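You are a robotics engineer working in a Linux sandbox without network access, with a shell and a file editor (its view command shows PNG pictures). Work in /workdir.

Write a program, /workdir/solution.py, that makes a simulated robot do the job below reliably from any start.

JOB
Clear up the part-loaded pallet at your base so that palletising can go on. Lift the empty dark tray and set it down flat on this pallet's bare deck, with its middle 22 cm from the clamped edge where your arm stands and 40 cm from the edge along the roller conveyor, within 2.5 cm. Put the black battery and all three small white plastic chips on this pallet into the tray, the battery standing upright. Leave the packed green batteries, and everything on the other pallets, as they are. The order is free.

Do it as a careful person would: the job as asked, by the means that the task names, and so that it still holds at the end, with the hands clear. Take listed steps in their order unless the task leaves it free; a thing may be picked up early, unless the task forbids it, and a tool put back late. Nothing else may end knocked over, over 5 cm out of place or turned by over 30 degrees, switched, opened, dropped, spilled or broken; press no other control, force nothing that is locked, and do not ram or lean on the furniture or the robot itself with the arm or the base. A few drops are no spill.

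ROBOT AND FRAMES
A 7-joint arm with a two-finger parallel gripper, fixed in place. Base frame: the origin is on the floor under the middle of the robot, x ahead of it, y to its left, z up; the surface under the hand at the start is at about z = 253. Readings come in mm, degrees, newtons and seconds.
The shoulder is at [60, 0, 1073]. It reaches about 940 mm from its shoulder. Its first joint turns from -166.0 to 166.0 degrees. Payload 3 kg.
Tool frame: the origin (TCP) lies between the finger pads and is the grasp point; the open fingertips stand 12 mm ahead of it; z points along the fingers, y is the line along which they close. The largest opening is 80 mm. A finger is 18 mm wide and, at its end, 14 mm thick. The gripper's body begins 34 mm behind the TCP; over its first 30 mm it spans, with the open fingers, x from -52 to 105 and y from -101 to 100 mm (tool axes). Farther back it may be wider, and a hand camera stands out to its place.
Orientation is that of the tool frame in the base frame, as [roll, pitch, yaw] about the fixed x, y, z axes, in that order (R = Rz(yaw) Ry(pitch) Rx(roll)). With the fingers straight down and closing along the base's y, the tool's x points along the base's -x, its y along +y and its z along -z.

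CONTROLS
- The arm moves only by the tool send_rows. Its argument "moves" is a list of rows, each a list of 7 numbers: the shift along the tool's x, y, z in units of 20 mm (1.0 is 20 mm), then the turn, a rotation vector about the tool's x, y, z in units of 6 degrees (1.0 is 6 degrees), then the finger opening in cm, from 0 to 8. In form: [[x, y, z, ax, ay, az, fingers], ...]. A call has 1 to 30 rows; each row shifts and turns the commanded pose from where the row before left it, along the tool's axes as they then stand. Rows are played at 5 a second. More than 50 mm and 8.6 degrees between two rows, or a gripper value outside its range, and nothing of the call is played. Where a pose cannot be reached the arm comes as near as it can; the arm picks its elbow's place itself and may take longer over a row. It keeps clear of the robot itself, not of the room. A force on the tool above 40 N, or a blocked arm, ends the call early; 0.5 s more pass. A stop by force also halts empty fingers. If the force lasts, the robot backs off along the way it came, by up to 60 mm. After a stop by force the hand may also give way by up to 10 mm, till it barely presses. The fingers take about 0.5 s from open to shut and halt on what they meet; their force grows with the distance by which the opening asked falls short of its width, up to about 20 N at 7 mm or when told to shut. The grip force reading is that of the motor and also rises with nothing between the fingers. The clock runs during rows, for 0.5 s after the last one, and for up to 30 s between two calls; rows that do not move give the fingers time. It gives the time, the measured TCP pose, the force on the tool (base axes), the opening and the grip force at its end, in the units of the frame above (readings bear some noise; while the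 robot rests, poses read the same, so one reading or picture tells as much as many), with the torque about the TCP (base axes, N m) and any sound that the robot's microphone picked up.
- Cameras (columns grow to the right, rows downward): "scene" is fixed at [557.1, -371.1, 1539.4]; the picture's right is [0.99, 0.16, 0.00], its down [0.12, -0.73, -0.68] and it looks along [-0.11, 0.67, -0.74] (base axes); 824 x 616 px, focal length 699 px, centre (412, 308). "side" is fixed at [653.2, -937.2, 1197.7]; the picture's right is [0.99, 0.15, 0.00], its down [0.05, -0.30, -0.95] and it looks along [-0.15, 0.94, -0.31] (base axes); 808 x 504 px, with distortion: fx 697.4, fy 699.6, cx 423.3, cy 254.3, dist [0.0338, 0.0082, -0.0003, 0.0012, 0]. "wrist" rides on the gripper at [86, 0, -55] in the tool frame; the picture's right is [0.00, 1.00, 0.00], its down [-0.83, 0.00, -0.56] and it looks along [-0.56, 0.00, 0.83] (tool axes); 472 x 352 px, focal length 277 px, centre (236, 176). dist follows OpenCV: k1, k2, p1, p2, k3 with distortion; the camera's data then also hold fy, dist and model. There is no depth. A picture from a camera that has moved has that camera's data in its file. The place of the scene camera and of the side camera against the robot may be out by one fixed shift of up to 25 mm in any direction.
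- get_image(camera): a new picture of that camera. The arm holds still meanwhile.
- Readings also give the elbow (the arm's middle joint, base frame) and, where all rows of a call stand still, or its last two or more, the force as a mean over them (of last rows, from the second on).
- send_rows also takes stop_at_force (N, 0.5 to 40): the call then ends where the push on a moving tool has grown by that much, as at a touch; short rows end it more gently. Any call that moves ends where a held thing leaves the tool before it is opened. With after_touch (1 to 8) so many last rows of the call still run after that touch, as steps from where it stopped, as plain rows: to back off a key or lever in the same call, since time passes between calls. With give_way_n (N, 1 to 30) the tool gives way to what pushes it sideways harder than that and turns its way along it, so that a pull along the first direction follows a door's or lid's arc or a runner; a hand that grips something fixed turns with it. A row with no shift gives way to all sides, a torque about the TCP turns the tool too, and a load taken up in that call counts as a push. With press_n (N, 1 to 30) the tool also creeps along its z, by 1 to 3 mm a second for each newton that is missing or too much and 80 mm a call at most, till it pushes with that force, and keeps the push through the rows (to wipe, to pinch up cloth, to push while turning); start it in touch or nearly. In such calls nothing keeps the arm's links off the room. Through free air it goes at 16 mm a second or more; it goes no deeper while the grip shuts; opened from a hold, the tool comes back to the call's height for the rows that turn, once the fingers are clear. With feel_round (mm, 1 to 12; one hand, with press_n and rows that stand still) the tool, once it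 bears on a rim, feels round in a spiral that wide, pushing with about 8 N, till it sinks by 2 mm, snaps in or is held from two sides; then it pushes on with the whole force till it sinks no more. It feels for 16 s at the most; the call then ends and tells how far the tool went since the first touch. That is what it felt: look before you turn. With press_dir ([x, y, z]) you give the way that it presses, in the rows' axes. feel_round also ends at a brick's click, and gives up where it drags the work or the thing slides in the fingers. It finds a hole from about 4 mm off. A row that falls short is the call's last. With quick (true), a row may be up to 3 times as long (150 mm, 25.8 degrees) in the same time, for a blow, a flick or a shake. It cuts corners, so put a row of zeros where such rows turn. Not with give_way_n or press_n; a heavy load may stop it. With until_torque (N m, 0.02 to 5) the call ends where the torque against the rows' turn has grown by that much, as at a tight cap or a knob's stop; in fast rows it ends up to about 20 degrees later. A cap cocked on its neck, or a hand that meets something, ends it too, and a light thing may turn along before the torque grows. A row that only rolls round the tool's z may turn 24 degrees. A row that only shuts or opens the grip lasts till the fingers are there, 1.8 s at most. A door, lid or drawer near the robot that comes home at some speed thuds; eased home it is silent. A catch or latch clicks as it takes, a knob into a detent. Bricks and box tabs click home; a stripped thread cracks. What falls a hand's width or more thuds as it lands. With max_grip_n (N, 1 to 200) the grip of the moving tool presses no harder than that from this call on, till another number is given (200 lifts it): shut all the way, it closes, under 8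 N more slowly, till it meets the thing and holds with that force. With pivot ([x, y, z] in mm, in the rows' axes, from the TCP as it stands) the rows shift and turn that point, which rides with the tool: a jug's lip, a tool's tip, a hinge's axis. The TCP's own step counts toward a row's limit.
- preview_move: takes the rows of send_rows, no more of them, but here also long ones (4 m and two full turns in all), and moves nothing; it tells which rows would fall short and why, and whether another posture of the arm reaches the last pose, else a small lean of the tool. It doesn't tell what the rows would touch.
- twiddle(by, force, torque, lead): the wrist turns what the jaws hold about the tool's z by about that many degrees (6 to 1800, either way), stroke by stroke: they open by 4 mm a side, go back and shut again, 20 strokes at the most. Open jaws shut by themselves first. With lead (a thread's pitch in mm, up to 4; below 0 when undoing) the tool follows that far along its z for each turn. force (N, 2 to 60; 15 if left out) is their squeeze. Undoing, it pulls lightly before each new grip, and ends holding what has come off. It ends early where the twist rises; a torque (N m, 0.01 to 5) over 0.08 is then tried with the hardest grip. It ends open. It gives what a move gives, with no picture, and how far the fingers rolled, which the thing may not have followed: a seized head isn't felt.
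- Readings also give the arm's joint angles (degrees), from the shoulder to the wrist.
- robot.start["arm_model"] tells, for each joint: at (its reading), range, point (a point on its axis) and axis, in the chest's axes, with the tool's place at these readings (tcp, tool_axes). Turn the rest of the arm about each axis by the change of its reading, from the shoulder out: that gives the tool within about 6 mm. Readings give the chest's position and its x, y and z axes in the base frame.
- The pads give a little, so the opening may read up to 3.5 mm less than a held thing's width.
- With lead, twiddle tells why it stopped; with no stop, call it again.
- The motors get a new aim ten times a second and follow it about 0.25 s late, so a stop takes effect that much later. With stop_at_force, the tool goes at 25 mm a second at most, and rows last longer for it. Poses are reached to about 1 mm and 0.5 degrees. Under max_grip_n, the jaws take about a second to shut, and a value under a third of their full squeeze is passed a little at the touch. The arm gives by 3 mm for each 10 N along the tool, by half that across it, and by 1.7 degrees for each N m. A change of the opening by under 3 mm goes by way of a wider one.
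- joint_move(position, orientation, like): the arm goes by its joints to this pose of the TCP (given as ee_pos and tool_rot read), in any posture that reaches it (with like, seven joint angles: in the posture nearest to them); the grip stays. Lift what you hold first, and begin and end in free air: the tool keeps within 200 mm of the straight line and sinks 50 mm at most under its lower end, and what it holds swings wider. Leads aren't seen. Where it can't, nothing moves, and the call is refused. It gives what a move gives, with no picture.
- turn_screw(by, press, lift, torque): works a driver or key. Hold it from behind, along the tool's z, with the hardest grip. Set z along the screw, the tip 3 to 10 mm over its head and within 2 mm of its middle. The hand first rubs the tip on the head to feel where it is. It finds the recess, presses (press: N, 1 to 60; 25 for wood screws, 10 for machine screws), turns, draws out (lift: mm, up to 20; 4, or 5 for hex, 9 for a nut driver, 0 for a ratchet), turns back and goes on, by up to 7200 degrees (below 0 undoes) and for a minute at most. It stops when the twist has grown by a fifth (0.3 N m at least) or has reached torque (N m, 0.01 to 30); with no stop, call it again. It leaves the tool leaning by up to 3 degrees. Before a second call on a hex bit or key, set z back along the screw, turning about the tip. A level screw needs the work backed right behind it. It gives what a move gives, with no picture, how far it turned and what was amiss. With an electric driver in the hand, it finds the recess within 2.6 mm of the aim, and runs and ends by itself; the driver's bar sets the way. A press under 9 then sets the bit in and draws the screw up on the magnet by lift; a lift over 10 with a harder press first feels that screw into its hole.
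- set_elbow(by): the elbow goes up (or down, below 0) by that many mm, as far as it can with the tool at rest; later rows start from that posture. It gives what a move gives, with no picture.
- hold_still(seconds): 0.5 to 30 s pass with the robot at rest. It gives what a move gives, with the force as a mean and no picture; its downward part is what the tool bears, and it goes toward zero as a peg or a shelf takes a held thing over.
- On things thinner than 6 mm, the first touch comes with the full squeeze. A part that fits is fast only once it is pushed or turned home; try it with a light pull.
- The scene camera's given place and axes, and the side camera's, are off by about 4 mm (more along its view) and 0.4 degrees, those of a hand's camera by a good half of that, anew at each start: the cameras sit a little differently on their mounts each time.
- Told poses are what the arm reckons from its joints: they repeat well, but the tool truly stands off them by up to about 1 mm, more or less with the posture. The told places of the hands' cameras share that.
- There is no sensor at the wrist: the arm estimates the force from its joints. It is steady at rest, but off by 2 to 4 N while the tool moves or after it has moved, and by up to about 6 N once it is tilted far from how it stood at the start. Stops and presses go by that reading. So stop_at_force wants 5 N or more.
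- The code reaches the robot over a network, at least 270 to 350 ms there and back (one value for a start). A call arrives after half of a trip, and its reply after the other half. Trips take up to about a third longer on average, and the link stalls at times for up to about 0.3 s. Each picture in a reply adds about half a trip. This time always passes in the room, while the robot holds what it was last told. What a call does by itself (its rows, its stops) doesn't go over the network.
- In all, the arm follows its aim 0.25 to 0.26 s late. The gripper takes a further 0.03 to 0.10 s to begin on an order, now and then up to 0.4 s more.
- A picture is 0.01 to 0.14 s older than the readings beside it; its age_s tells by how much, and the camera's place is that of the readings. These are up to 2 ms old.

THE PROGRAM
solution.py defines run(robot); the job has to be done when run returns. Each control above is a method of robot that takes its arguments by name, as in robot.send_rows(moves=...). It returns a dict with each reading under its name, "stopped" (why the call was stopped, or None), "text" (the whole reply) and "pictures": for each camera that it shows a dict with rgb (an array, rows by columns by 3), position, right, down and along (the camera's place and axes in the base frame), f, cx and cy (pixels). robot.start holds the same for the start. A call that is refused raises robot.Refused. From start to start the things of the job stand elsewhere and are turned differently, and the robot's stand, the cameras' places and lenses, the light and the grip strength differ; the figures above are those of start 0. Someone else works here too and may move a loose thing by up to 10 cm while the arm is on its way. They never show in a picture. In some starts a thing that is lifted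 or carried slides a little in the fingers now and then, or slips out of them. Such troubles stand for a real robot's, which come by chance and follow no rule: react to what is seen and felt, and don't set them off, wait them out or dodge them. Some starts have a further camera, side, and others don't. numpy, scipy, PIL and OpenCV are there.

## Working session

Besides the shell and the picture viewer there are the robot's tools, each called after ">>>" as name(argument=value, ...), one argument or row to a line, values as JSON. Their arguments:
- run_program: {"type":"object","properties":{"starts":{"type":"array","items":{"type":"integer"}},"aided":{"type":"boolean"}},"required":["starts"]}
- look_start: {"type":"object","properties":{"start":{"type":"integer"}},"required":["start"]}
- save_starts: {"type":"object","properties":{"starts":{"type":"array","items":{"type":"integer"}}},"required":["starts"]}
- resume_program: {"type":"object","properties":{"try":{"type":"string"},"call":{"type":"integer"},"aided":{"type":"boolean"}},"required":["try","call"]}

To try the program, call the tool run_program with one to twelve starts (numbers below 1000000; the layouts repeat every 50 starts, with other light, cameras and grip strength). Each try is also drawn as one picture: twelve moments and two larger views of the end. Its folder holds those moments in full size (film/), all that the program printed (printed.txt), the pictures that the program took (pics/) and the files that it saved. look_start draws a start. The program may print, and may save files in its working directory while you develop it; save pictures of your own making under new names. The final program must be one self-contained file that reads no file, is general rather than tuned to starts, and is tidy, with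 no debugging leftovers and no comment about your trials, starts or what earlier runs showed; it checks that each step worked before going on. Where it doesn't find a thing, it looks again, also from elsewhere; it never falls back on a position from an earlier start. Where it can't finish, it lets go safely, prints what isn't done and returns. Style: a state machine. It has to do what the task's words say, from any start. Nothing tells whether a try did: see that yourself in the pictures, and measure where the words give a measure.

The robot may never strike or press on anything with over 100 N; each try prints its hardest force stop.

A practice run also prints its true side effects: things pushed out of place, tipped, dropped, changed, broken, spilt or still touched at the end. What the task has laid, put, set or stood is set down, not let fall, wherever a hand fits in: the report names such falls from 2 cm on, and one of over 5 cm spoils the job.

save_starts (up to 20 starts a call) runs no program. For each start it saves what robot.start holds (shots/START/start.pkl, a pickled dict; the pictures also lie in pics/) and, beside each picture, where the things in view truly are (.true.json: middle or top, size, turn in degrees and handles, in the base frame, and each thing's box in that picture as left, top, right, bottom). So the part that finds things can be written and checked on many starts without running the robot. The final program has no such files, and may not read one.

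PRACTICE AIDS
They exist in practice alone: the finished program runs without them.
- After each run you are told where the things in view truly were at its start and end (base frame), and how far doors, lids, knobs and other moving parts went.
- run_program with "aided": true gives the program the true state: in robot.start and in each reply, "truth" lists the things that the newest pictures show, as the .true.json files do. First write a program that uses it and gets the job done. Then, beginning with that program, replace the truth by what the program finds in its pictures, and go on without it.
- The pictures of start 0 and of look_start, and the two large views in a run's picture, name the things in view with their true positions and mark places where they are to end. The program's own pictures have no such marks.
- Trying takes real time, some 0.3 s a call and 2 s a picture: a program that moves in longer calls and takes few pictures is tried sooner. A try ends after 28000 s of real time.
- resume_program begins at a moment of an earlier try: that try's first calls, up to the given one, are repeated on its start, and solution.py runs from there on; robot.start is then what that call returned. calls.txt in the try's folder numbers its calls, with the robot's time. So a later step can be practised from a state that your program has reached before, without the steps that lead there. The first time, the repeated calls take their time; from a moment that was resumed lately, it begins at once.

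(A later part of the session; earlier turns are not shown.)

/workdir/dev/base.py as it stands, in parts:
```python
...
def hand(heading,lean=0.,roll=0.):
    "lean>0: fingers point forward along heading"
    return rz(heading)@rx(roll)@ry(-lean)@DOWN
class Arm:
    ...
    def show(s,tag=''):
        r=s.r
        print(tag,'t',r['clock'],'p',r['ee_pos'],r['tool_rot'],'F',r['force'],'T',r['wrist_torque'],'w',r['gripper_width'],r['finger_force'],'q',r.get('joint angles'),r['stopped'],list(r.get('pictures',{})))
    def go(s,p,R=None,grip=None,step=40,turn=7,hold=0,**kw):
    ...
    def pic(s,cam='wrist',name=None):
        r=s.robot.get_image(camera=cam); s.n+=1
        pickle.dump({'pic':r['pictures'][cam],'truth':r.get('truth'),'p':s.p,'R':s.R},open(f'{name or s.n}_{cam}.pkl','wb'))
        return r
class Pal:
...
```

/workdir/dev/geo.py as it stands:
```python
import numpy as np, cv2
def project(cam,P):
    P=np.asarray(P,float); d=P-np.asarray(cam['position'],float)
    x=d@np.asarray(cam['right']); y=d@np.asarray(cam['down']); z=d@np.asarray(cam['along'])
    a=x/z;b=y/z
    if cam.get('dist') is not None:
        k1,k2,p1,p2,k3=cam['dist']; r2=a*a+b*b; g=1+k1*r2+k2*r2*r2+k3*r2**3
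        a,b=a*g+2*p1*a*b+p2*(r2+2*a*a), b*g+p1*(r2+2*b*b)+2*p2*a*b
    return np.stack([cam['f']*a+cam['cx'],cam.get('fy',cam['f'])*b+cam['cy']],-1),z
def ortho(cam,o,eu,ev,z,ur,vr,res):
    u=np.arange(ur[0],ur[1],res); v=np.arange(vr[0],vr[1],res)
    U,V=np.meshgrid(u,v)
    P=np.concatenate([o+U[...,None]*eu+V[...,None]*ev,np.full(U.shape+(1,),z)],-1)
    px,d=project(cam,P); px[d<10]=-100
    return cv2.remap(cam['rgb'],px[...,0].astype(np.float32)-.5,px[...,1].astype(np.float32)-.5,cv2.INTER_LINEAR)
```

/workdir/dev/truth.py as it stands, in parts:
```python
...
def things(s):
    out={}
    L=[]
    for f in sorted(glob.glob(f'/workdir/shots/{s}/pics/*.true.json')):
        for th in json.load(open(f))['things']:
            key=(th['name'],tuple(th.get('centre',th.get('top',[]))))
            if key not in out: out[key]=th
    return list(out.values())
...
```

View /workdir/pics/a.png

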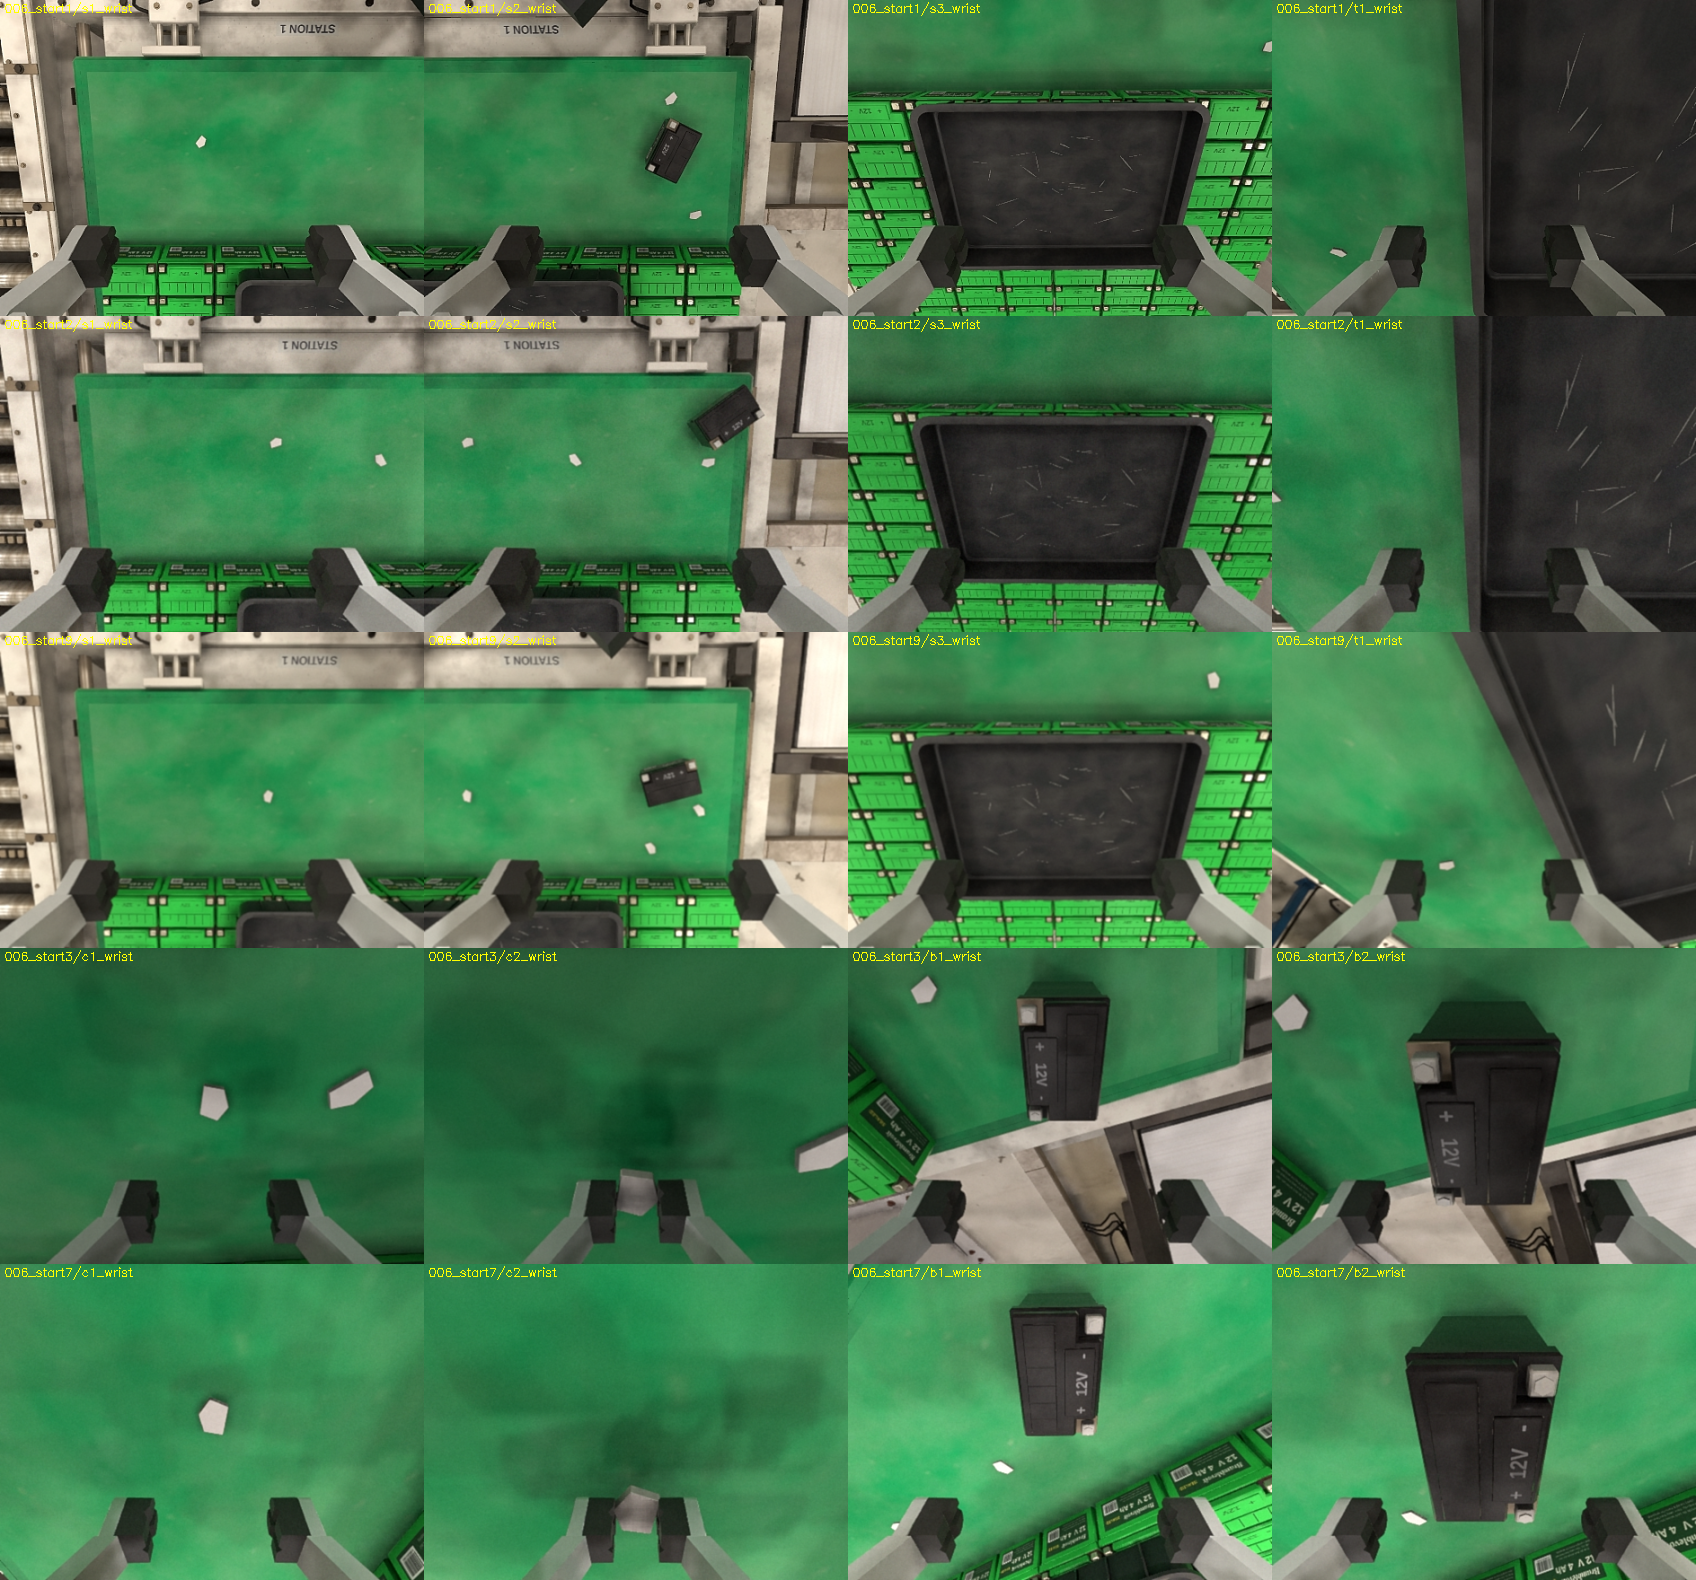

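```bash
cd /workdir; cat > dev/e5.py <<'E'
def run(robot):
    a=Arm(robot); cam=robot.start['pictures']['side']
    p=np.array([560,-430,960.]); d=p+[0,0,60]-cam['position']; az=np.degrees(np.arctan2(d[1],d[0])); el=np.degrees(np.arctan2(-d[2],np.hypot(d[0],d[1])))
    a.go([500,0,1000],hand(0)); a.go(p,hand(az-90,0,-el)); a.show(); a.pic('side','h1')
    a.go(p,hand(az-180,-el,0)); a.show(); a.pic('side','h2')
    a.go(p,grip=0,hold=4); a.pic('side','h3'); a.pic('wrist','h3')
    r=robot.preview_move(moves=[[0,0,1,0,0,0,8],[-30,0,0,0,0,0,8]]); print(r)
    r=robot.preview_move(moves=[[0,0,1,0,0,0,8]]); print(r)
E
cat dev/base.py dev/e5.py > solution.py
```

```text
(no output)
```

>>> run_program(
  starts=[0],
)

```text
start 0: the program ran to its end; ended at 15 s after 10 calls; force stops 0; side effects: none; picture: runs/007_start0/film.png
truly, at the start (base frame, mm): dark tray middle [679.0, 537.0, 730.0], turned -45.0 degrees; near left pallet top [441.0, 252.0, 620.0], turned -45.0 degrees; plastic chip middle [274.0, 209.0, 622.0], turned 5.0 degrees; plastic chip middle [614.0, 54.0, 622.0], turned -145.0 degrees; plastic chip middle [104.0, 605.0, 622.0], turned 151.0 degrees; battery middle [277.0, 304.0, 667.0], turned -38.0 degrees; light green battery middle [566.0, 484.0, 662.0], turned -45.0 degrees; light green battery middle [647.0, 403.0, 662.0], turned -45.0 degrees
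truly, at the end (base frame, mm): dark tray middle [679.0, 537.0, 730.0], turned -45.0 degrees; near left pallet top [441.0, 252.0, 620.0], turned -45.0 degrees; plastic chip middle [274.0, 209.0, 622.0], turned 5.0 degrees; plastic chip middle [614.0, 54.0, 622.0], turned -145.0 degrees; plastic chip middle [104.0, 605.0, 622.0], turned 151.0 degrees; battery middle [277.0, 304.0, 667.0], turned -38.0 degrees
truly, parts that move: pallet clamp slides from 0 (shut) to 45 (open) mm: -0.2 at the start, -0.2 to -0.2 on the way, -0.2 at the end
 t 5.9 p [559.9, -430.5, 960.3] [-161.5, -0.1, -169.8] F [-1.6, 0.2, -1.0] T [-0.19, -0.01, 0.01] w 80.1 0.1 q [-7.2, 24.2, -33.7, 112.6, 1.1, 33.2, -48.1] None []
 t 9.9 p [560.1, -430.4, 959.8] [179.7, -18.7, 100.8] F [0.6, 1.3, 1.1] T [-0.38, 0.09, -0.15] w 80.1 0.0 q [-17.1, 40.9, -36.6, 81.2, 32.4, 83.6, 20.1] None []
{'stopped': None, 'text': 'would fall short: row 2 (row 2: the arm is stretched; short by 480.0 mm and 0.0 degrees; no clear posture reaches the last pose from here)', 'would fall short': 'row 2 (row 2: the arm is stretched; short by 480.0 mm and 0.0 degrees; no clear posture reaches the last pose from here)', 'pictures': {}}
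{'stopped': None, 'text': 'every row is in reach', 'every row is in reach': '', 'pictures': {}}
```

```bash
cd /workdir; cat > dev/hp.py <<'E'
import sys,pickle; sys.path.insert(0,'/workdir/dev')
from geo import *
ims=[]
for n,ax in (('h1',0),('h2',1),('h3',1)):
    d=pickle.load(open(f'/workdir/runs/007_start0/{n}_side.pkl','rb')); p,R,cam=d['p'],d['R'],d['pic']
    a=np.arange(-140,140,.5); z=np.arange(-290,40,.5); A,Z=np.meshgrid(a,z)
    P=p+A[...,None]*R[:,ax]+Z[...,None]*R[:,2]; px,_=project(cam,P)
    im=cv2.remap(cam['rgb'],px[...,0].astype('f4')-.5,px[...,1].astype('f4')-.5,cv2.INTER_CUBIC)
    ov=im.copy()
    for k in range(-140,140,20): cv2.line(ov,((k+140)*2,0),((k+140)*2,660),(255,0,0) if k==0 else (255,255,0),1)
    for k in range(-280,40,20): cv2.line(ov,(0,(k+290)*2),(560,(k+290)*2),(255,0,0) if k==0 else (255,255,0),1)
    ims.append(cv2.addWeighted(im,.65,ov,.35,0))
cv2.imwrite('/workdir/pics/a.png',np.hstack(ims)[...,::-1])
E
python3 dev/hp.py
```

```text
(no output)
```

View /workdir/pics/a.png

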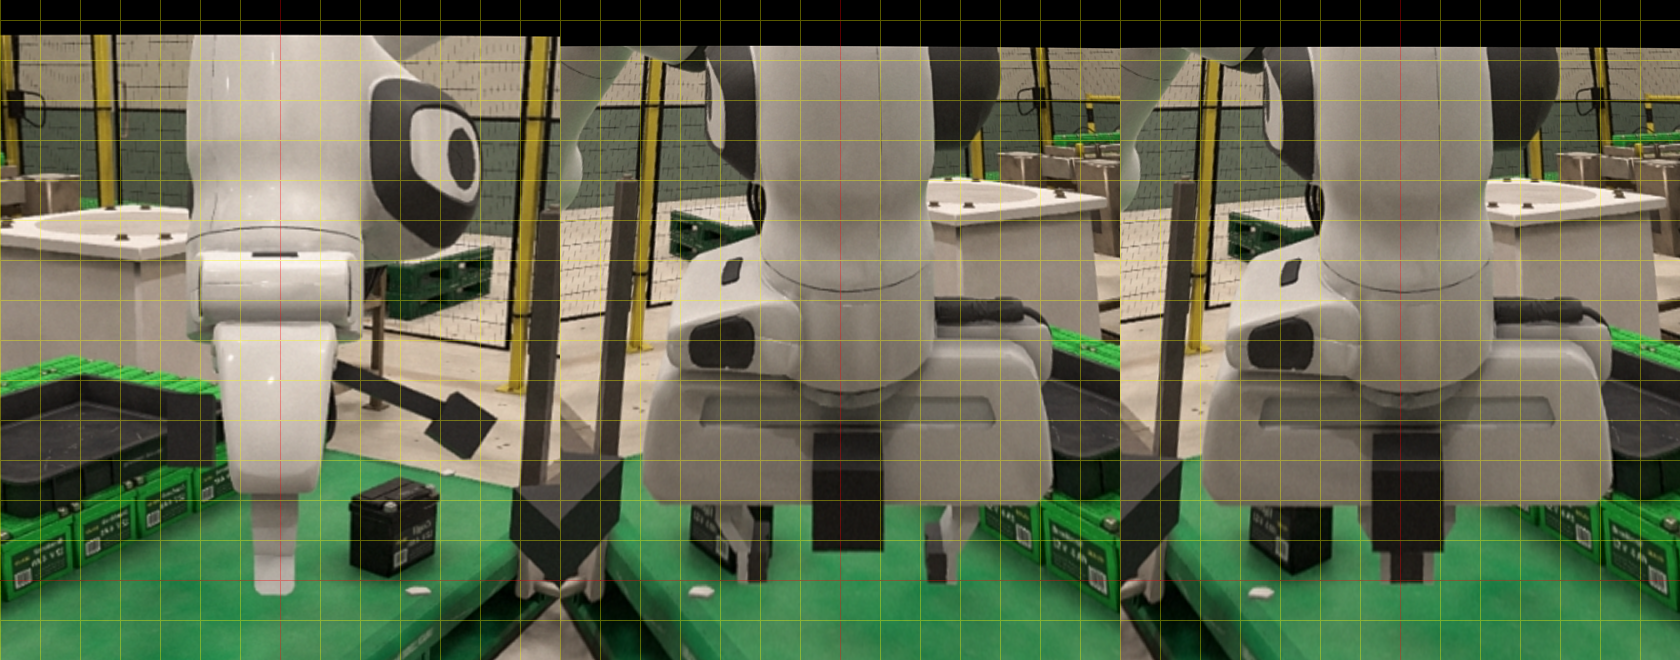

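```bash
mkdir -p /workdir/src; cd /workdir; cat > src/1_geometry.py <<'E'
"""Clear the part-loaded pallet at the robot's base.

The job runs as a state machine (class Job): find the pallet, survey it, move aside
what lies in the tray's place, lift the empty tray over, then load the battery and
the chips into it and check the result.

All planning is done in the pallet frame, in mm and degrees: its origin is the corner
between the clamped edge and the conveyor edge, x runs from the clamped edge into the
pallet, y from the conveyor edge along the clamped one, and z is height over the floor.
"""
import enum
import itertools
from dataclasses import dataclass, replace

import cv2
import numpy as np
from scipy import ndimage
from scipy.spatial.transform import Rotation

# The task.
GOAL = np.array([220.0, 400.0])
GOAL_TOLERANCE = 25.0
CHIP_COUNT = 3

# The station.
DECK_Z = 620.0
DECK_WIDTH = 1000.0
BARE_DEPTH = 407.0          # from the clamped edge to the packed batteries
PACK_TOP = 705.0
CLAMP_TOP = 655.0

# The things: length, width, height.
TRAY_SIZE = (416.0, 310.0, 50.0)
TRAY_RIM = 11.0             # width of the rim's flange
TRAY_WALL_INSET = 6.5       # from the rim's outer edge to the middle of the wall
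TRAY_FLOOR = 3.0
BATTERY_SIZE = (103.0, 65.0, 94.0)
BATTERY_LID_DROP = 4.0      # the lid's outline lies this far under the top
CHIP_SIZE = (30.0, 20.0, 4.0)

# The robot.
TIP = 12.0                  # fingertips ahead of the TCP
FULL_OPENING = 80.0
CHIP_OPENING = 44.0
TRAY_OPENING = 50.0
HAND_LENGTH = 210.0         # from the TCP back to the wrist
WRIST_OFFSET = 88.0
WRIST_REACH = (260.0, 700.0)
HEADING_RANGE = (-95.0, 185.0)   # of the hand against the arm's bearing
SHOULDER_AHEAD = 60.0
SHOULDER_OVER_STAND = 333.0
STAND_CENTRE, STAND_SIZE = (-20.0, 40.0), (370.0, 360.0)
CAMERA_AT = np.array([86.0, 0.0, -55.0])
CAMERA_AXES = np.array([[0.0, 1.0, 0.0], [-0.827, 0.0, -0.562], [-0.562, 0.0, 0.827]])
TRAVEL_Z = 800.0


# --------------------------------------------------------------------------- geometry

def wrap(angle, period=360.0):
    return (angle + period / 2) % period - period / 2


def turn2(angle):
    c, s = np.cos(np.radians(angle)), np.sin(np.radians(angle))
    return np.array([[c, -s], [s, c]])


def turn3(angle):
    return Rotation.from_euler("z", angle, degrees=True).as_matrix()


def at_height(xy, z):
    xy = np.asarray(xy, float)
    return np.concatenate([xy, np.full(xy.shape[:-1] + (1,), z)], axis=-1)


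def grid(x_range, y_range, step):
    """Points of a regular grid, indexed [x, y, coordinate]."""
    xs, ys = (np.arange(lo, hi + 1e-6, step) for lo, hi in (x_range, y_range))
    return np.stack(np.meshgrid(xs, ys, indexing="ij"), axis=-1)


def block(x_range, y_range, z_range, step=8.0):
    """Points on the surface of an axis-parallel block."""
    axes = [np.linspace(lo, hi, int(np.ceil((hi - lo) / step)) + 1)
            for lo, hi in (x_range, y_range, z_range)]
    points = np.stack(np.meshgrid(*axes, indexing="ij"), axis=-1).reshape(-1, 3)
    outer = (points == points.min(axis=0)) | (points == points.max(axis=0))
    return points[outer.any(axis=1)]


@dataclass(eq=False)
class Box:
    """An upright box: middle, direction of its length, size and the height of its foot."""
    xy: np.ndarray
    yaw: float
    size: tuple
    foot: float = DECK_Z

    @property
    def top(self):
        return self.foot + self.size[2]

    def world(self, local):
        return self.xy + np.asarray(local, float) @ turn2(self.yaw).T

    def gap(self, xy):
        """How far points lie outside the footprint; below zero inside it."""
        local = (np.asarray(xy, float) - self.xy) @ turn2(self.yaw)
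        return (np.abs(local) - np.array(self.size[:2]) / 2).max(axis=-1)

    def outline(self, count=9, share=1.0):
        """Points along the four sides of the footprint, and the outward normals there."""
        half = np.array(self.size[:2]) / 2
        along = np.linspace(-share, share, count)[:, None]
        sides = np.array([[1.0, 0.0], [0.0, 1.0], [-1.0, 0.0], [0.0, -1.0]])
        local = np.concatenate([(n + along * n[::-1]) * half for n in sides])
        return self.world(local), np.repeat(sides, count, axis=0) @ turn2(self.yaw).T

    def gap_to(self, other):
        return min(self.gap(other.outline()[0]).min(), other.gap(self.outline()[0]).min())

    def corners(self, grow=0.0):
        half = np.array(self.size[:2]) / 2 + grow
        xy = self.world(half * [[1, 1], [1, -1], [-1, -1], [-1, 1]])
        return np.concatenate([at_height(xy, self.foot), at_height(xy, self.top)])


def span(x_range, y_range, top):
    """The box over the given ranges that reaches up to the given height."""
    low, high = np.array([x_range, y_range], float).T
    return Box((low + high) / 2, 0.0, (*(high - low), 0.0), top)


@dataclass(eq=False)
class Pose:
    """The TCP, the direction the hand's camera faces, and the fingers' lean that way."""
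    xyz: np.ndarray
    heading: float
    lean: float = 0.0

    def __post_init__(self):
        self.xyz = np.array(self.xyz, float)

    @property
    def axes(self):
        lean = Rotation.from_euler("y", -self.lean, degrees=True).as_matrix()
        return turn3(self.heading) @ lean @ np.diag([-1.0, 1.0, -1.0])

    @property
    def vector(self):
        return np.array([*self.xyz, self.heading, self.lean])

    @staticmethod
    def of(vector):
        return Pose(vector[:3], vector[3], vector[4])

    def raised(self, height):
        return replace(self, xyz=self.xyz + [0.0, 0.0, height])

    def at_z(self, z):
        return self.raised(z - self.xyz[2])

    def place(self, tool_points):
        return self.xyz + tool_points @ self.axes.T


@dataclass
class Frame:
    """Where the pallet frame lies in the base frame."""
    origin: np.ndarray
    yaw: float

    def from_base(self, point):
        return (np.asarray(point, float) - [*self.origin, 0.0]) @ turn3(self.yaw)


def finger_blocks(opening):
    """Ranges in the tool frame of each finger's tip and shaft."""
    half = opening / 2
    for side in (-1, 1):
        yield (-9, 9), sorted([side * half, side * (half + 14)]), (-8, TIP)
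        yield (-11, 11), sorted([side * half, side * (half + 27)]), (-34, -8)


HAND_BODY = np.concatenate([
    block((-22, 22), (-101, 101), (-50, -34)),
    block((-28, 28), (-101, 101), (-80, -50)),
    block((-32, 32), (-101, 104), (-140, -80), 16),
    block((-54, -30), (-14, 14), (-90, -50)),
    block((75, 110), (-16, 16), (-90, -50)),
    block((30, 80), (-6, 6), (-108, -70)),
    block((-46, 46), (-46, 46), (-250, -108), 24),
])
E
cat > src/2_vision.py <<'E'


# ----------------------------------------------------------------------------- vision

class View:
    """A picture, split into green, dark and white, with its camera's place."""

    def __init__(self, picture, opening=None):
        """The opening is given for the hand's camera, so that the fingers are left out."""
        self.picture = picture
        self.axes = np.array([picture["right"], picture["down"], picture["along"]], float)
        rgb = cv2.GaussianBlur(np.asarray(picture["rgb"], np.float32), (0, 0), 0.6)
        value = rgb.max(axis=2)
        excess = (rgb[..., 1] - np.maximum(rgb[..., 0], rgb[..., 2])) / (rgb[..., 1] + 12)
        self.green = np.clip((excess - 0.10) / 0.12, 0, 1)
        plainly_green = value[self.green > 0.9]
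        level = (np.median(plainly_green) if plainly_green.size > 0.03 * value.size
                 else 2.5 * np.median(value))
        light = np.clip((value / level - 0.70) / 0.2, 0, 1)
        self.dark = (1 - self.green) * (1 - light)
        self.white = (1 - self.green) * light
        self.seen = np.ones(value.shape, np.float32)
        if opening is not None:
            for ranges in finger_blocks(opening):
                corners = np.array(list(itertools.product(*ranges)), float)
                self._fill(self.seen, self._pixels((corners - CAMERA_AT) @ CAMERA_AXES.T))
            self.seen = cv2.erode(self.seen, np.ones((17, 17), np.uint8))

    @staticmethod
    def _fill(mask, pixels):
        hull = cv2.convexHull(np.clip(pixels, -5000, 5000).round().astype(np.int32))
        cv2.fillConvexPoly(mask, hull, 0)

    def _pixels(self, rays):
        depth = np.maximum(rays[..., 2:], 1e-3)
        centre = np.array([self.picture["cx"], self.picture["cy"]]) - 0.5
        return rays[..., :2] / depth * self.picture["f"] + centre

    def project(self, frame, points):
        eye = frame.from_base(self.picture["position"])
        return self._pixels((points - eye) @ (self.axes @ turn3(frame.yaw)).T)

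    def sample(self, layer, frame, points):
        """A layer's values where a 2-D array of points shows; zero outside the picture."""
        pixels = np.clip(self.project(frame, points), -9, 9000).astype(np.float32)
        return cv2.remap(layer, pixels[..., 0], pixels[..., 1], cv2.INTER_LINEAR)

    def seen_without(self, frame, boxes):
        """The part of the picture that neither the fingers nor these boxes cover."""
        seen = self.seen.copy()
        for box in boxes:
            self._fill(seen, self.project(frame, box.corners(grow=3.0)))
        return seen


def evidence(views, layer, frame, points):
    """Per point +1 where the views show that colour, -1 where not, 0 where none sees it."""
    total = weight = 0.0
    for view in views:
        seen = view.sample(view.seen, frame, points)
        total = total + seen * (2 * view.sample(getattr(view, layer), frame, points) - 1)
        weight = weight + seen
    return (total / np.maximum(weight, 1.0)).astype(np.float32)


def best_match(views, layer, frame, z, template, template_at, centres, yaws, step):
    """Slide and turn a template over the plane at z; gives its score, place and yaw.

    The template's first cell lies at template_at from the place sought, and
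    centres tells the ranges of x and y of that place as a function of the yaw.
    """
    best = (-np.inf, None, None)
    extent = (np.array(template.shape) - 1) * step
    for yaw in yaws:
        low, high = centres(yaw)
        cells = grid(*zip(low + template_at, high + template_at + extent), step)
        found = evidence(views, layer, frame, at_height(cells @ turn2(yaw).T, z))
        scores = cv2.matchTemplate(found, template, cv2.TM_CCORR) / np.abs(template).sum()
        index = np.unravel_index(scores.argmax(), scores.shape)
        if scores[index] > best[0]:
            best = (scores[index], turn2(yaw) @ (low + np.array(index) * step), yaw)
    return best


def fit_edges(views, layer, frame, z, points, normals, reach):
    """Find where a colour ends near the given points of an outline.

    Gives the shift and the turn about the origin that lay the outline on those edges,
    and which points agree with that; None if the edges don't fix both.
    """
    offsets = np.linspace(-reach, reach, 81)
    probes = at_height(points[:, None] + offsets[:, None] * normals[:, None], z)
    index, moved = [], []
    for view in views:
        values = view.sample(getattr(view, layer), frame, probes)
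        seen = view.sample(view.seen, frame, probes).min(axis=1) > 0.9
        running = np.cumsum(values - 0.5, axis=1)
        edge, peak = running.argmax(axis=1), running.max(axis=1)
        sharp = seen & (peak > 4) & (peak - running[:, -1] > 4)
        index += list(np.flatnonzero(sharp))
        moved += list(offsets[edge[sharp]] + reach / 80)
    if len(index) < 8:
        return None
    middle = points.mean(axis=0)
    arms, normals, moved = points[index] - middle, normals[index], np.array(moved)
    radius = np.abs(arms).max()
    lever = (arms[:, 0] * normals[:, 1] - arms[:, 1] * normals[:, 0]) / radius
    rows = np.column_stack([normals, lever])
    weights = np.ones(len(moved))
    for scale in np.geomspace(reach, 2.0, 10):
        step = np.linalg.lstsq(rows * weights[:, None], moved * weights, rcond=None)[0]
        weights = 1 / (1 + ((rows @ step - moved) / scale) ** 2)
    close = np.abs(rows @ step - moved) < 5.0
    if close.sum() < 8 or np.linalg.svd(rows[close], compute_uv=False)[-1] < 0.7:
        return None
    turn = np.degrees(step[2] / radius)
    agree = np.isin(np.arange(len(points)), np.array(index)[close])
    return middle + step[:2] - turn2(turn) @ middle, turn, agree


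def rough_pallet(views):
    """The pallet frame to a few cm: a green deck with three edges, the robot at the middle one."""
    step, at = 20.0, np.array([-100.0, -100.0])
    cells = grid((-100, 700), (-100, DECK_WIDTH + 100), step)
    x, y = cells[..., 0], cells[..., 1]
    deck = (x >= 0) & (y >= 0) & (y <= DECK_WIDTH)
    template = np.where(deck, np.where(x < BARE_DEPTH, 1.0, 0.3), -2.0 * (x < BARE_DEPTH))
    corner_range = np.array([150.0, -1000.0]), np.array([550.0, -100.0])
    _, origin, yaw = best_match(views, "green", Frame(np.zeros(2), 0.0), DECK_Z,
                                template.astype(np.float32), at, lambda _: corner_range,
                                np.arange(-120, 121, 2.5), step)
    return Frame(origin, yaw)


def refine_pallet(views, frame):
    """The pallet frame from the deck's clamped edge and both side edges, or None."""
    along, across = np.linspace(40, DECK_WIDTH - 40, 40), np.linspace(40, 320, 20)
    points = np.array([(0, y) for y in along] + [(x, 0) for x in across]
                      + [(x, DECK_WIDTH) for x in across], float)
    normals = np.array([(-1, 0)] * 40 + [(0, -1)] * 20 + [(0, 1)] * 20, float)
    for reach in (60.0, 25.0, 15.0):
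        fit = fit_edges(views, "green", frame, DECK_Z, points, normals, reach)
        if fit is None:
            return None
        shift, turn, agree = fit
        frame = Frame(frame.origin + turn2(frame.yaw) @ shift, frame.yaw + turn)
    return frame if min(agree[:40].mean(), agree[40:60].mean()) > 0.5 else None


def find_dark_box(views, frame, size, foot, outline_z, x_range, y_range, yaws):
    """The best place for a dark rectangle of this size; gives a score up to 1 and the box."""
    step = size[1] / 24
    half = np.array(size[:2]) / 2
    cells = grid(*zip(-half - 3.5 * step, half + 3.5 * step), step)
    depth = (half - np.abs(cells)).min(axis=-1)
    template = np.where(depth < 0, -1.0, np.where(depth < 4 * step, 1.0, 0.3))
    region = np.array(list(itertools.product(x_range, y_range)), float)

    def centres(yaw):
        turned = region @ turn2(yaw)
        return turned.min(axis=0), turned.max(axis=0)

    score, xy, yaw = best_match(views, "dark", frame, outline_z, template.astype(np.float32),
                                cells[0, 0], centres, yaws, step)
    box = Box(xy, yaw, size, foot)
    for reach in (2.0 * step + 6, step + 5):
        fit = fit_edges(views, "dark", frame, outline_z, *box.outline(20, 0.8), reach)
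        if fit is None:
            return 0.0, box
        shift, turn, _ = fit
        box = replace(box, xy=turn2(turn) @ box.xy + shift, yaw=box.yaw + turn)
    return score, box


def find_chips(view, frame, z, allowed, hiding):
    """White flakes on the plane at z, where allowed(xy) holds and no box hides them."""
    step = 1.0
    cells = grid((0, BARE_DEPTH), (0, DECK_WIDTH), step)
    points = at_height(cells, z + CHIP_SIZE[2])
    seen = view.sample(view.seen_without(frame, hiding), frame, points) > 0.9
    white = (view.sample(view.white, frame, points) > 0.6) & seen & allowed(cells)
    disc = cv2.getStructuringElement(cv2.MORPH_ELLIPSE, (7, 7))
    labels, count = ndimage.label(cv2.morphologyEx(white.astype(np.uint8), cv2.MORPH_OPEN, disc))
    chips = []
    for label in range(1, count + 1):
        xy = cells[labels == label]
        area = len(xy) * step ** 2
        if not 90 < area < 1300:
            continue
        (_, _), sides, angle = cv2.minAreaRect(xy.astype(np.float32))
        if min(sides) < 8 or max(sides) > 70:
            continue
        yaws = np.arange(0, 180, 3.0)
        widths = [np.ptp(xy @ turn2(yaw)[:, 1]) for yaw in yaws]
        chips.append((area, Box(xy.mean(axis=0), yaws[np.argmin(widths)], CHIP_SIZE, z)))
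    return chips
E
cat > dev/t1.py <<'E'
import sys,time,pickle,glob; sys.path.insert(0,'/workdir/dev')
exec(open('/workdir/src/1_geometry.py').read()+open('/workdir/src/2_vision.py').read())
from truth import things
from base import Pal
for s in range(38):
    d=pickle.load(open(f'/workdir/shots/{s}/start.pkl','rb')); P=Pal(things(s)); t=time.time()
    f=rough_pallet([View(d['pictures']['scene']),View(d['pictures']['wrist'],80)])
    print(s,f.from_base(P.b(0,0,0))[:2].round(),f.from_base(P.b(0,1000,0))[:2].round(),f.yaw-P.yaw,round(time.time()-t,2),end=' | ' if s%2==0 else '\n')
for s in (1,2,3,4,7,9):
    ths=things(s); P=Pal(ths); L=lambda n:View(pickle.load(open(f'/workdir/runs/006_start{s}/{n}_wrist.pkl','rb'))['pic'],45 if n[0]=='c' else 50 if n=='t1' else 80)
    f=refine_pallet([L('s1'),L('s2')],Frame(P.o[:2]+[25,-25],P.yaw+2))
    print('==',s,f.from_base(P.b(220,400,0))[:2].round(1),round(f.yaw-P.yaw,2))
    T=lambda n:[(f.from_base(t['centre'])[:2],t['yaw']-f.yaw) for t in ths if t['name']==n]
    b=T('battery')[0]; tr=T('dark tray')[0]
    for n in ('s2','b1','b2'):
        t=time.time(); sc,B=find_dark_box([L(n)],f,BATTERY_SIZE,620,710,(20,400),(20,980),np.arange(0,180,7.5)); print(n,round(sc,2),(B.xy-b[0]).round(1),round(wrap(B.yaw-b[1],180),1),round(time.time()-t,2),end='; ')
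    print()
    for n in ('s3','t1'):
        t=time.time(); sc,Tr=find_dark_box([L(n)],f,TRAY_SIZE,705,755,(400,700),(380,680),np.arange(60,121,3)); print(n,round(sc,2),(Tr.xy-tr[0]).round(1),round(wrap(Tr.yaw-tr[1],180),1),round(time.time()-t,2),end='; ')
    print()
    for n in ('s1','s2','c1'):
        for a,c in find_chips(L(n),f,620,lambda c:(c[...,0]>2)&(c[...,0]<400)&(c[...,1]>2)&(c[...,1]<998),[B]):
            m=min(T('plastic chip'),key=lambda q:np.linalg.norm(q[0]-c.xy)); print(n,a,(c.xy-m[0]).round(1),round(wrap(c.yaw-m[1],180)),end='; ')
    print()
E
python3 dev/t1.py
```

```text
0 [-18.  18.] [  26. 1017.] 2.5 0.35 | 1 [10. 10.] [  10. 1010.] 0.0 0.28
2 [  0. -10.] [  0. 990.] 0.0 0.33 | 3 [ 10. -10.] [ 10. 990.] 0.0 0.31
4 [-10. -10.] [-10. 990.] 0.0 0.31 | 5 [10. 20.] [  10. 1020.] 0.0 0.3
6 [-10. -10.] [-10. 990.] 0.0 0.3 | 7 [-10.  10.] [ -10. 1010.] 0.0 0.3
8 [ 0. 10.] [   0. 1010.] 0.0 0.3 | 9 [-9. 20.] [  -9. 1020.] 0.0 0.29
10 [10. 39.] [  10. 1039.] 0.0 0.28 | 11 [-10.  20.] [ -10. 1020.] 0.0 0.29
12 [-10.  19.] [ -10. 1019.] 0.0 0.29 | 13 [-10.  30.] [ -10. 1030.] 0.0 0.29
14 [-10.  -1.] [-10. 999.] 0.0 0.27 | 15 [ -9. -20.] [ -9. 980.] 0.0 0.27
16 [10. -0.] [  10. 1000.] 0.0 0.3 | 17 [-9.  0.] [  -9. 1000.] 0.0 0.31
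18 [11. 20.] [  11. 1020.] 0.0 0.29 | 19 [-10.  30.] [ -10. 1030.] 0.0 0.31
20 [-10.  39.] [ -10. 1039.] 0.0 0.26 | 21 [-10. -10.] [-10. 990.] 0.0 0.29
22 [-30.   0.] [ -30. 1000.] 0.0 0.26 | 23 [ 20. -20.] [ 20. 980.] 0.0 0.26
24 [-10. -10.] [-10. 990.] 0.0 0.3 | 25 [-28.  -5.] [ 16. 994.] 2.5 0.27
26 [11.  0.] [  11. 1000.] 0.0 0.27 | 27 [-10.  10.] [ -10. 1010.] 0.0 0.27
28 [-9. 20.] [  -9. 1020.] 0.0 0.31 | 29 [ 10. -50.] [ 10. 950.] 0.0 0.31
30 [-10.  10.] [ -10. 1010.] 0.0 0.25 | 31 [10. -1.] [ 10. 999.] 0.0 0.26
32 [-10.  10.] [ -10. 1010.] 0.0 0.27 | 33 [-10.   6.] [  34. 1005.] 2.5 0.25
34 [10. 10.] [  10. 1010.] 0.0 0.21 | 35 [-10.  10.] [ -10. 1010.] 0.0 0.2
36 [-9.  0.] [  -9. 1000.] 0.0 0.23 | 37 [10. 10.] [  10. 1010.] 0.0 0.31
== 1 [216.9 400.4] 0.04
s2 0.7 [-6.  -1.4] 0.0 0.5; b1 0.74 [-4.2 -0.6] -0.3 0.45; b2 0.74 [-5.4 -0.2] 0.1 0.51; 
s3 0.76 [-1.6 -0.3] 0.1 0.05; t1 0.0 [   2.1 -118. ] 3.0 0.04; 
s1 294.0 [0.3 1. ] -10; s2 358.0 [-0.1  0.5] -5; s2 349.0 [-1.1  0.7] 5; c1 304.0 [-1.1  1.5] -7; c1 463.0 [  46.4 -248.6] 29; 
== 2 [217.2 398.2] 0.19
s2 0.75 [0.5 1.9] -2.0 0.45; b1 0.78 [1.1 3.8] 0.8 0.43; b2 0.76 [-1.   4.1] 4.0 0.42; 
s3 0.78 [-0.5  0.7] -0.1 0.05; t1 0.0 [   0.4 -121.8] 0.2 0.04; 
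s1 337.0 [2.8 1.3] -8; s1 385.0 [2.6 2.7] 4; s2 337.0 [-0.1  1.2] 1; s2 382.0 [-0.3  1.9] 4; s2 380.0 [-0.2  2.2] -9; c1 345.0 [1.6 0.3] -8; Traceback (most recent call last):
  File "/workdir/dev/t1.py", line 12, in <module>
    print('==',s,f.from_base(P.b(220,400,0))[:2].round(1),round(f.yaw-P.yaw,2))
                 ^^^^^^^^^^^
AttributeError: 'NoneType' object has no attribute 'from_base'
```

```bash
cd /workdir; cat > dev/vm.py <<'E'
import sys,time,pickle,glob,json; sys.path.insert(0,'/workdir/dev')
exec(open('/workdir/src/1_geometry.py').read()+open('/workdir/src/2_vision.py').read())
def load(f):
    if f.endswith('pkl'): return pickle.load(open(f,'rb'))['pic']
    d=json.load(open(f[:-3]+'json')); d['rgb']=cv2.imread(f)[...,::-1]; return d
if __name__=='__main__':
    ims=[]
    for f in sys.argv[1:]:
        p=load(f); v=View(p,80)
        m=np.stack([v.white*255+v.dark*120,v.green*160+v.white*255,v.white*255],-1)*(0.5+0.5*v.seen[...,None])
        ims.append(np.vstack([p['rgb'],m.clip(0,255).astype('u1')]))
    while len(ims)%4: ims.append(ims[0]*0)
    cv2.imwrite('/workdir/pics/a.png',cv2.resize(np.vstack([np.hstack(ims[i:i+4]) for i in range(0,len(ims),4)])[...,::-1],None,fx=.85,fy=.85,interpolation=cv2.INTER_AREA))
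E
python3 dev/vm.py runs/006_start3/s1_wrist.pkl runs/006_start3/s2_wrist.pkl runs/006_start1/c1_wrist.pkl runs/006_start2/b2_wrist.pkl
```

```text
(no output)
```

View /workdir/pics/a.png

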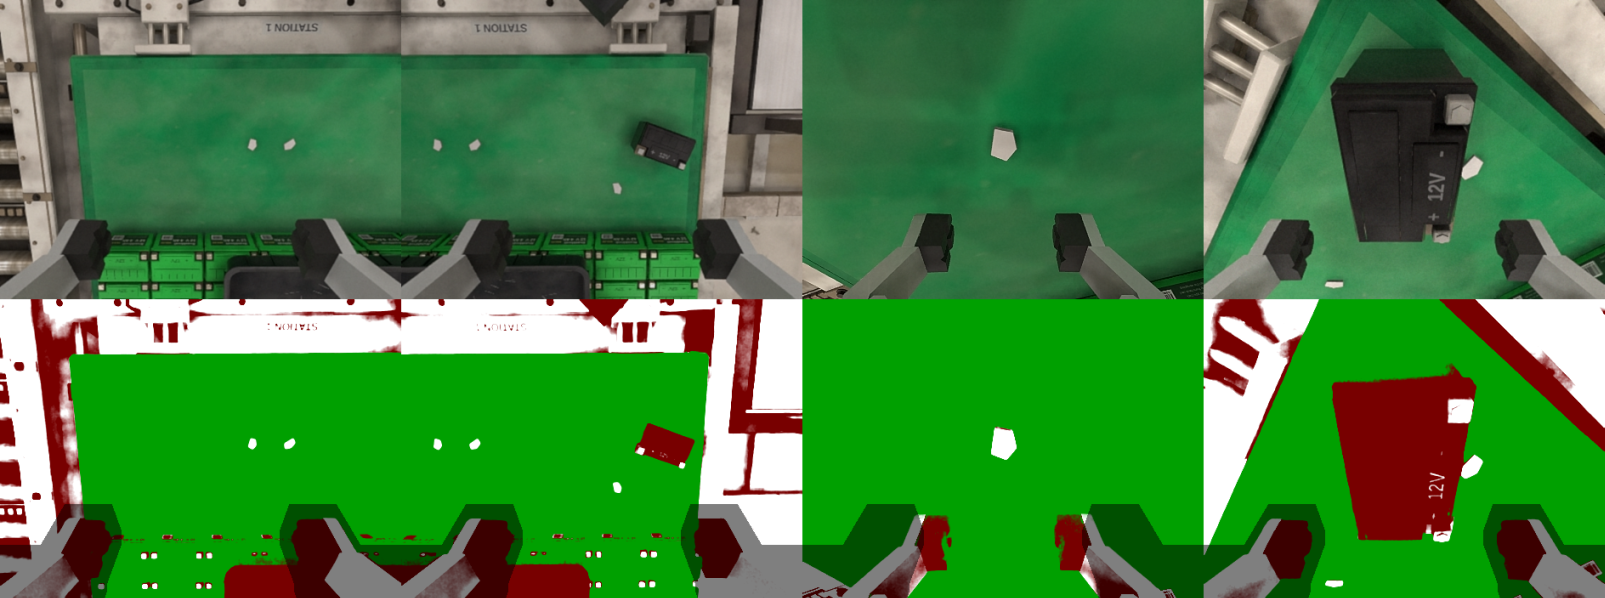

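```bash
cd /workdir; python3 - <<'E'
s=open('src/2_vision.py').read()
s=s.replace('''        seen = view.sample(view.seen, frame, probes).min(axis=1) > 0.9
        running = np.cumsum(values - 0.5, axis=1)
        edge, peak = running.argmax(axis=1), running.max(axis=1)
        sharp = seen & (peak > 4) & (peak - running[:, -1] > 4)
''','''        seen = view.sample(view.seen, frame, probes) > 0.9
        running = np.cumsum((values - 0.5) * seen, axis=1)
        edge, peak = running.argmax(axis=1), running.max(axis=1)
        eye = frame.from_base(view.picture["position"])
        hidden_side = ((eye[:2] - points) * normals).sum(axis=1) < 0.05 * (eye[2] - z)
        unbroken = seen[np.arange(len(points)), np.minimum(edge + 1, len(offsets) - 1)]
        sharp = hidden_side & unbroken & (peak > 3) & (peak - running[:, -1] > 3)
''')
s=s.replace('''    Gives the shift and the turn about''','''    Only edges whose side face is turned away from the camera are used.
    Gives the shift and the turn about''')
s=s.replace("for reach in (60.0, 25.0, 15.0):","for reach in (110.0, 50.0, 15.0):")
open('src/2_vision.py','w').write(s)
E
sed -i 's/^for s in range(38)/for s in range(0)/; s/for n in (.s3.,.t1.)/for n in ("s3",)/' dev/t1.py; python3 dev/t1.py
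```

```text
== 1 [216.9 400.5] 0.03
s2 0.7 [-5.9 -1.4] 0.1 0.51; b1 0.74 [-5.7  0.1] -0.6 0.5; b2 0.74 [-5.9  0.1] 0.0 0.5; 
s3 0.76 [-0.2  0.2] 0.2 0.05; 
s1 294.0 [0.3 1. ] -10; s2 359.0 [-0.1  0.5] -5; s2 348.0 [-1.   0.6] 5; c1 305.0 [-1.1  1.5] -7; c1 468.0 [  46.6 -248.6] 29; 
== 2 [217.2 398.2] 0.19
s2 0.75 [-1.1 -2.1] -1.8 0.38; b1 0.78 [0.5 4.6] 1.0 0.38; b2 0.76 [1.4 1.1] -1.3 0.43; 
s3 0.78 [1.7 0.5] -0.3 0.04; 
s1 338.0 [2.9 1.4] -8; s1 386.0 [2.6 2.7] 4; s2 337.0 [-0.1  1.2] 1; s2 383.0 [-0.3  1.9] 4; s2 380.0 [-0.2  2.2] -9; c1 345.0 [1.6 0.3] -8; Traceback (most recent call last):
  File "/workdir/dev/t1.py", line 12, in <module>
    print('==',s,f.from_base(P.b(220,400,0))[:2].round(1),round(f.yaw-P.yaw,2))
                 ^^^^^^^^^^^
AttributeError: 'NoneType' object has no attribute 'from_base'
```

```bash
cd /workdir; cat > dev/t2.py <<'E'
import sys; sys.path.insert(0,'/workdir/dev')
from vm import *
from truth import things
from base import Pal
s=3; P=Pal(things(s)); print(P.o,P.yaw); f=Frame(P.o[:2],P.yaw)
vs=[View(load(f'/workdir/runs/006_start{s}/{n}_wrist.pkl'),80) for n in ('s1','s2')]
for v in vs: print(f.from_base(v.picture['position']), v.picture['along'])
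along, across = np.linspace(40, DECK_WIDTH - 40, 40), np.linspace(40, 320, 20)
points = np.array([(0, y) for y in along] + [(x, 0) for x in across] + [(x, DECK_WIDTH) for x in across], float)
normals = np.array([(-1, 0)] * 40 + [(0, -1)] * 20 + [(0, 1)] * 20, float)
r=fit_edges(vs,'green',f,620,points,normals,15); print(r[0],r[1],r[2].astype(int))
ims=[]
for s,n in ((1,'s2'),(1,'b1'),(1,'b2'),(2,'s2'),(2,'b1'),(2,'b2'),(3,'s2'),(3,'b2'),(4,'s2'),(7,'b2')):
    ths=things(s); P=Pal(ths); f=Frame(P.o[:2],P.yaw); b=[t for t in ths if t['name']=='battery'][0]
    B=Box(f.from_base(b['centre'])[:2],b['yaw']-f.yaw,BATTERY_SIZE); v=View(load(f'/workdir/runs/006_start{s}/{n}_wrist.pkl'),80)
    g=grid((-80,80),(-55,55),1/3); im=v.sample(np.ascontiguousarray(v.picture['rgb']),f,at_height(B.world(g),710)); im=(im*1.5).clip(0,255).astype('u1')
    cv2.rectangle(im,(int((55-32.5)*3),int((80-51.5)*3)),(int((55+32.5)*3),int((80+51.5)*3)),(255,255,0),1); ims.append(im)
cv2.imwrite('/workdir/pics/a.png',np.vstack([np.hstack(ims[:5]),np.hstack(ims[5:])])[...,::-1])
E
python3 dev/t2.py
```

```text
[ 728.37467504 -304.07525189    0.        ] 45.0
[ 112.99607153  281.1102492  1144.5       ] [ 0.1274  0.1217 -0.9843]
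[ 113.27891424  760.38722549 1146.4       ] [ 0.1243  0.1297 -0.9837]
[ 3.79107918 -7.10912662] 0.019952485699875875 [1 1 1 1 1 1 1 1 1 1 1 1 1 1 1 1 1 1 1 1 1 1 1 1 1 1 1 1 1 1 1 1 1 1 1 1 1
 1 1 1 0 0 1 1 0 0 0 0 0 0 0 0 0 0 0 0 0 0 0 0 1 1 1 1 1 1 1 1 1 1 1 1 1 1
 1 1 1 1 1 1]
```

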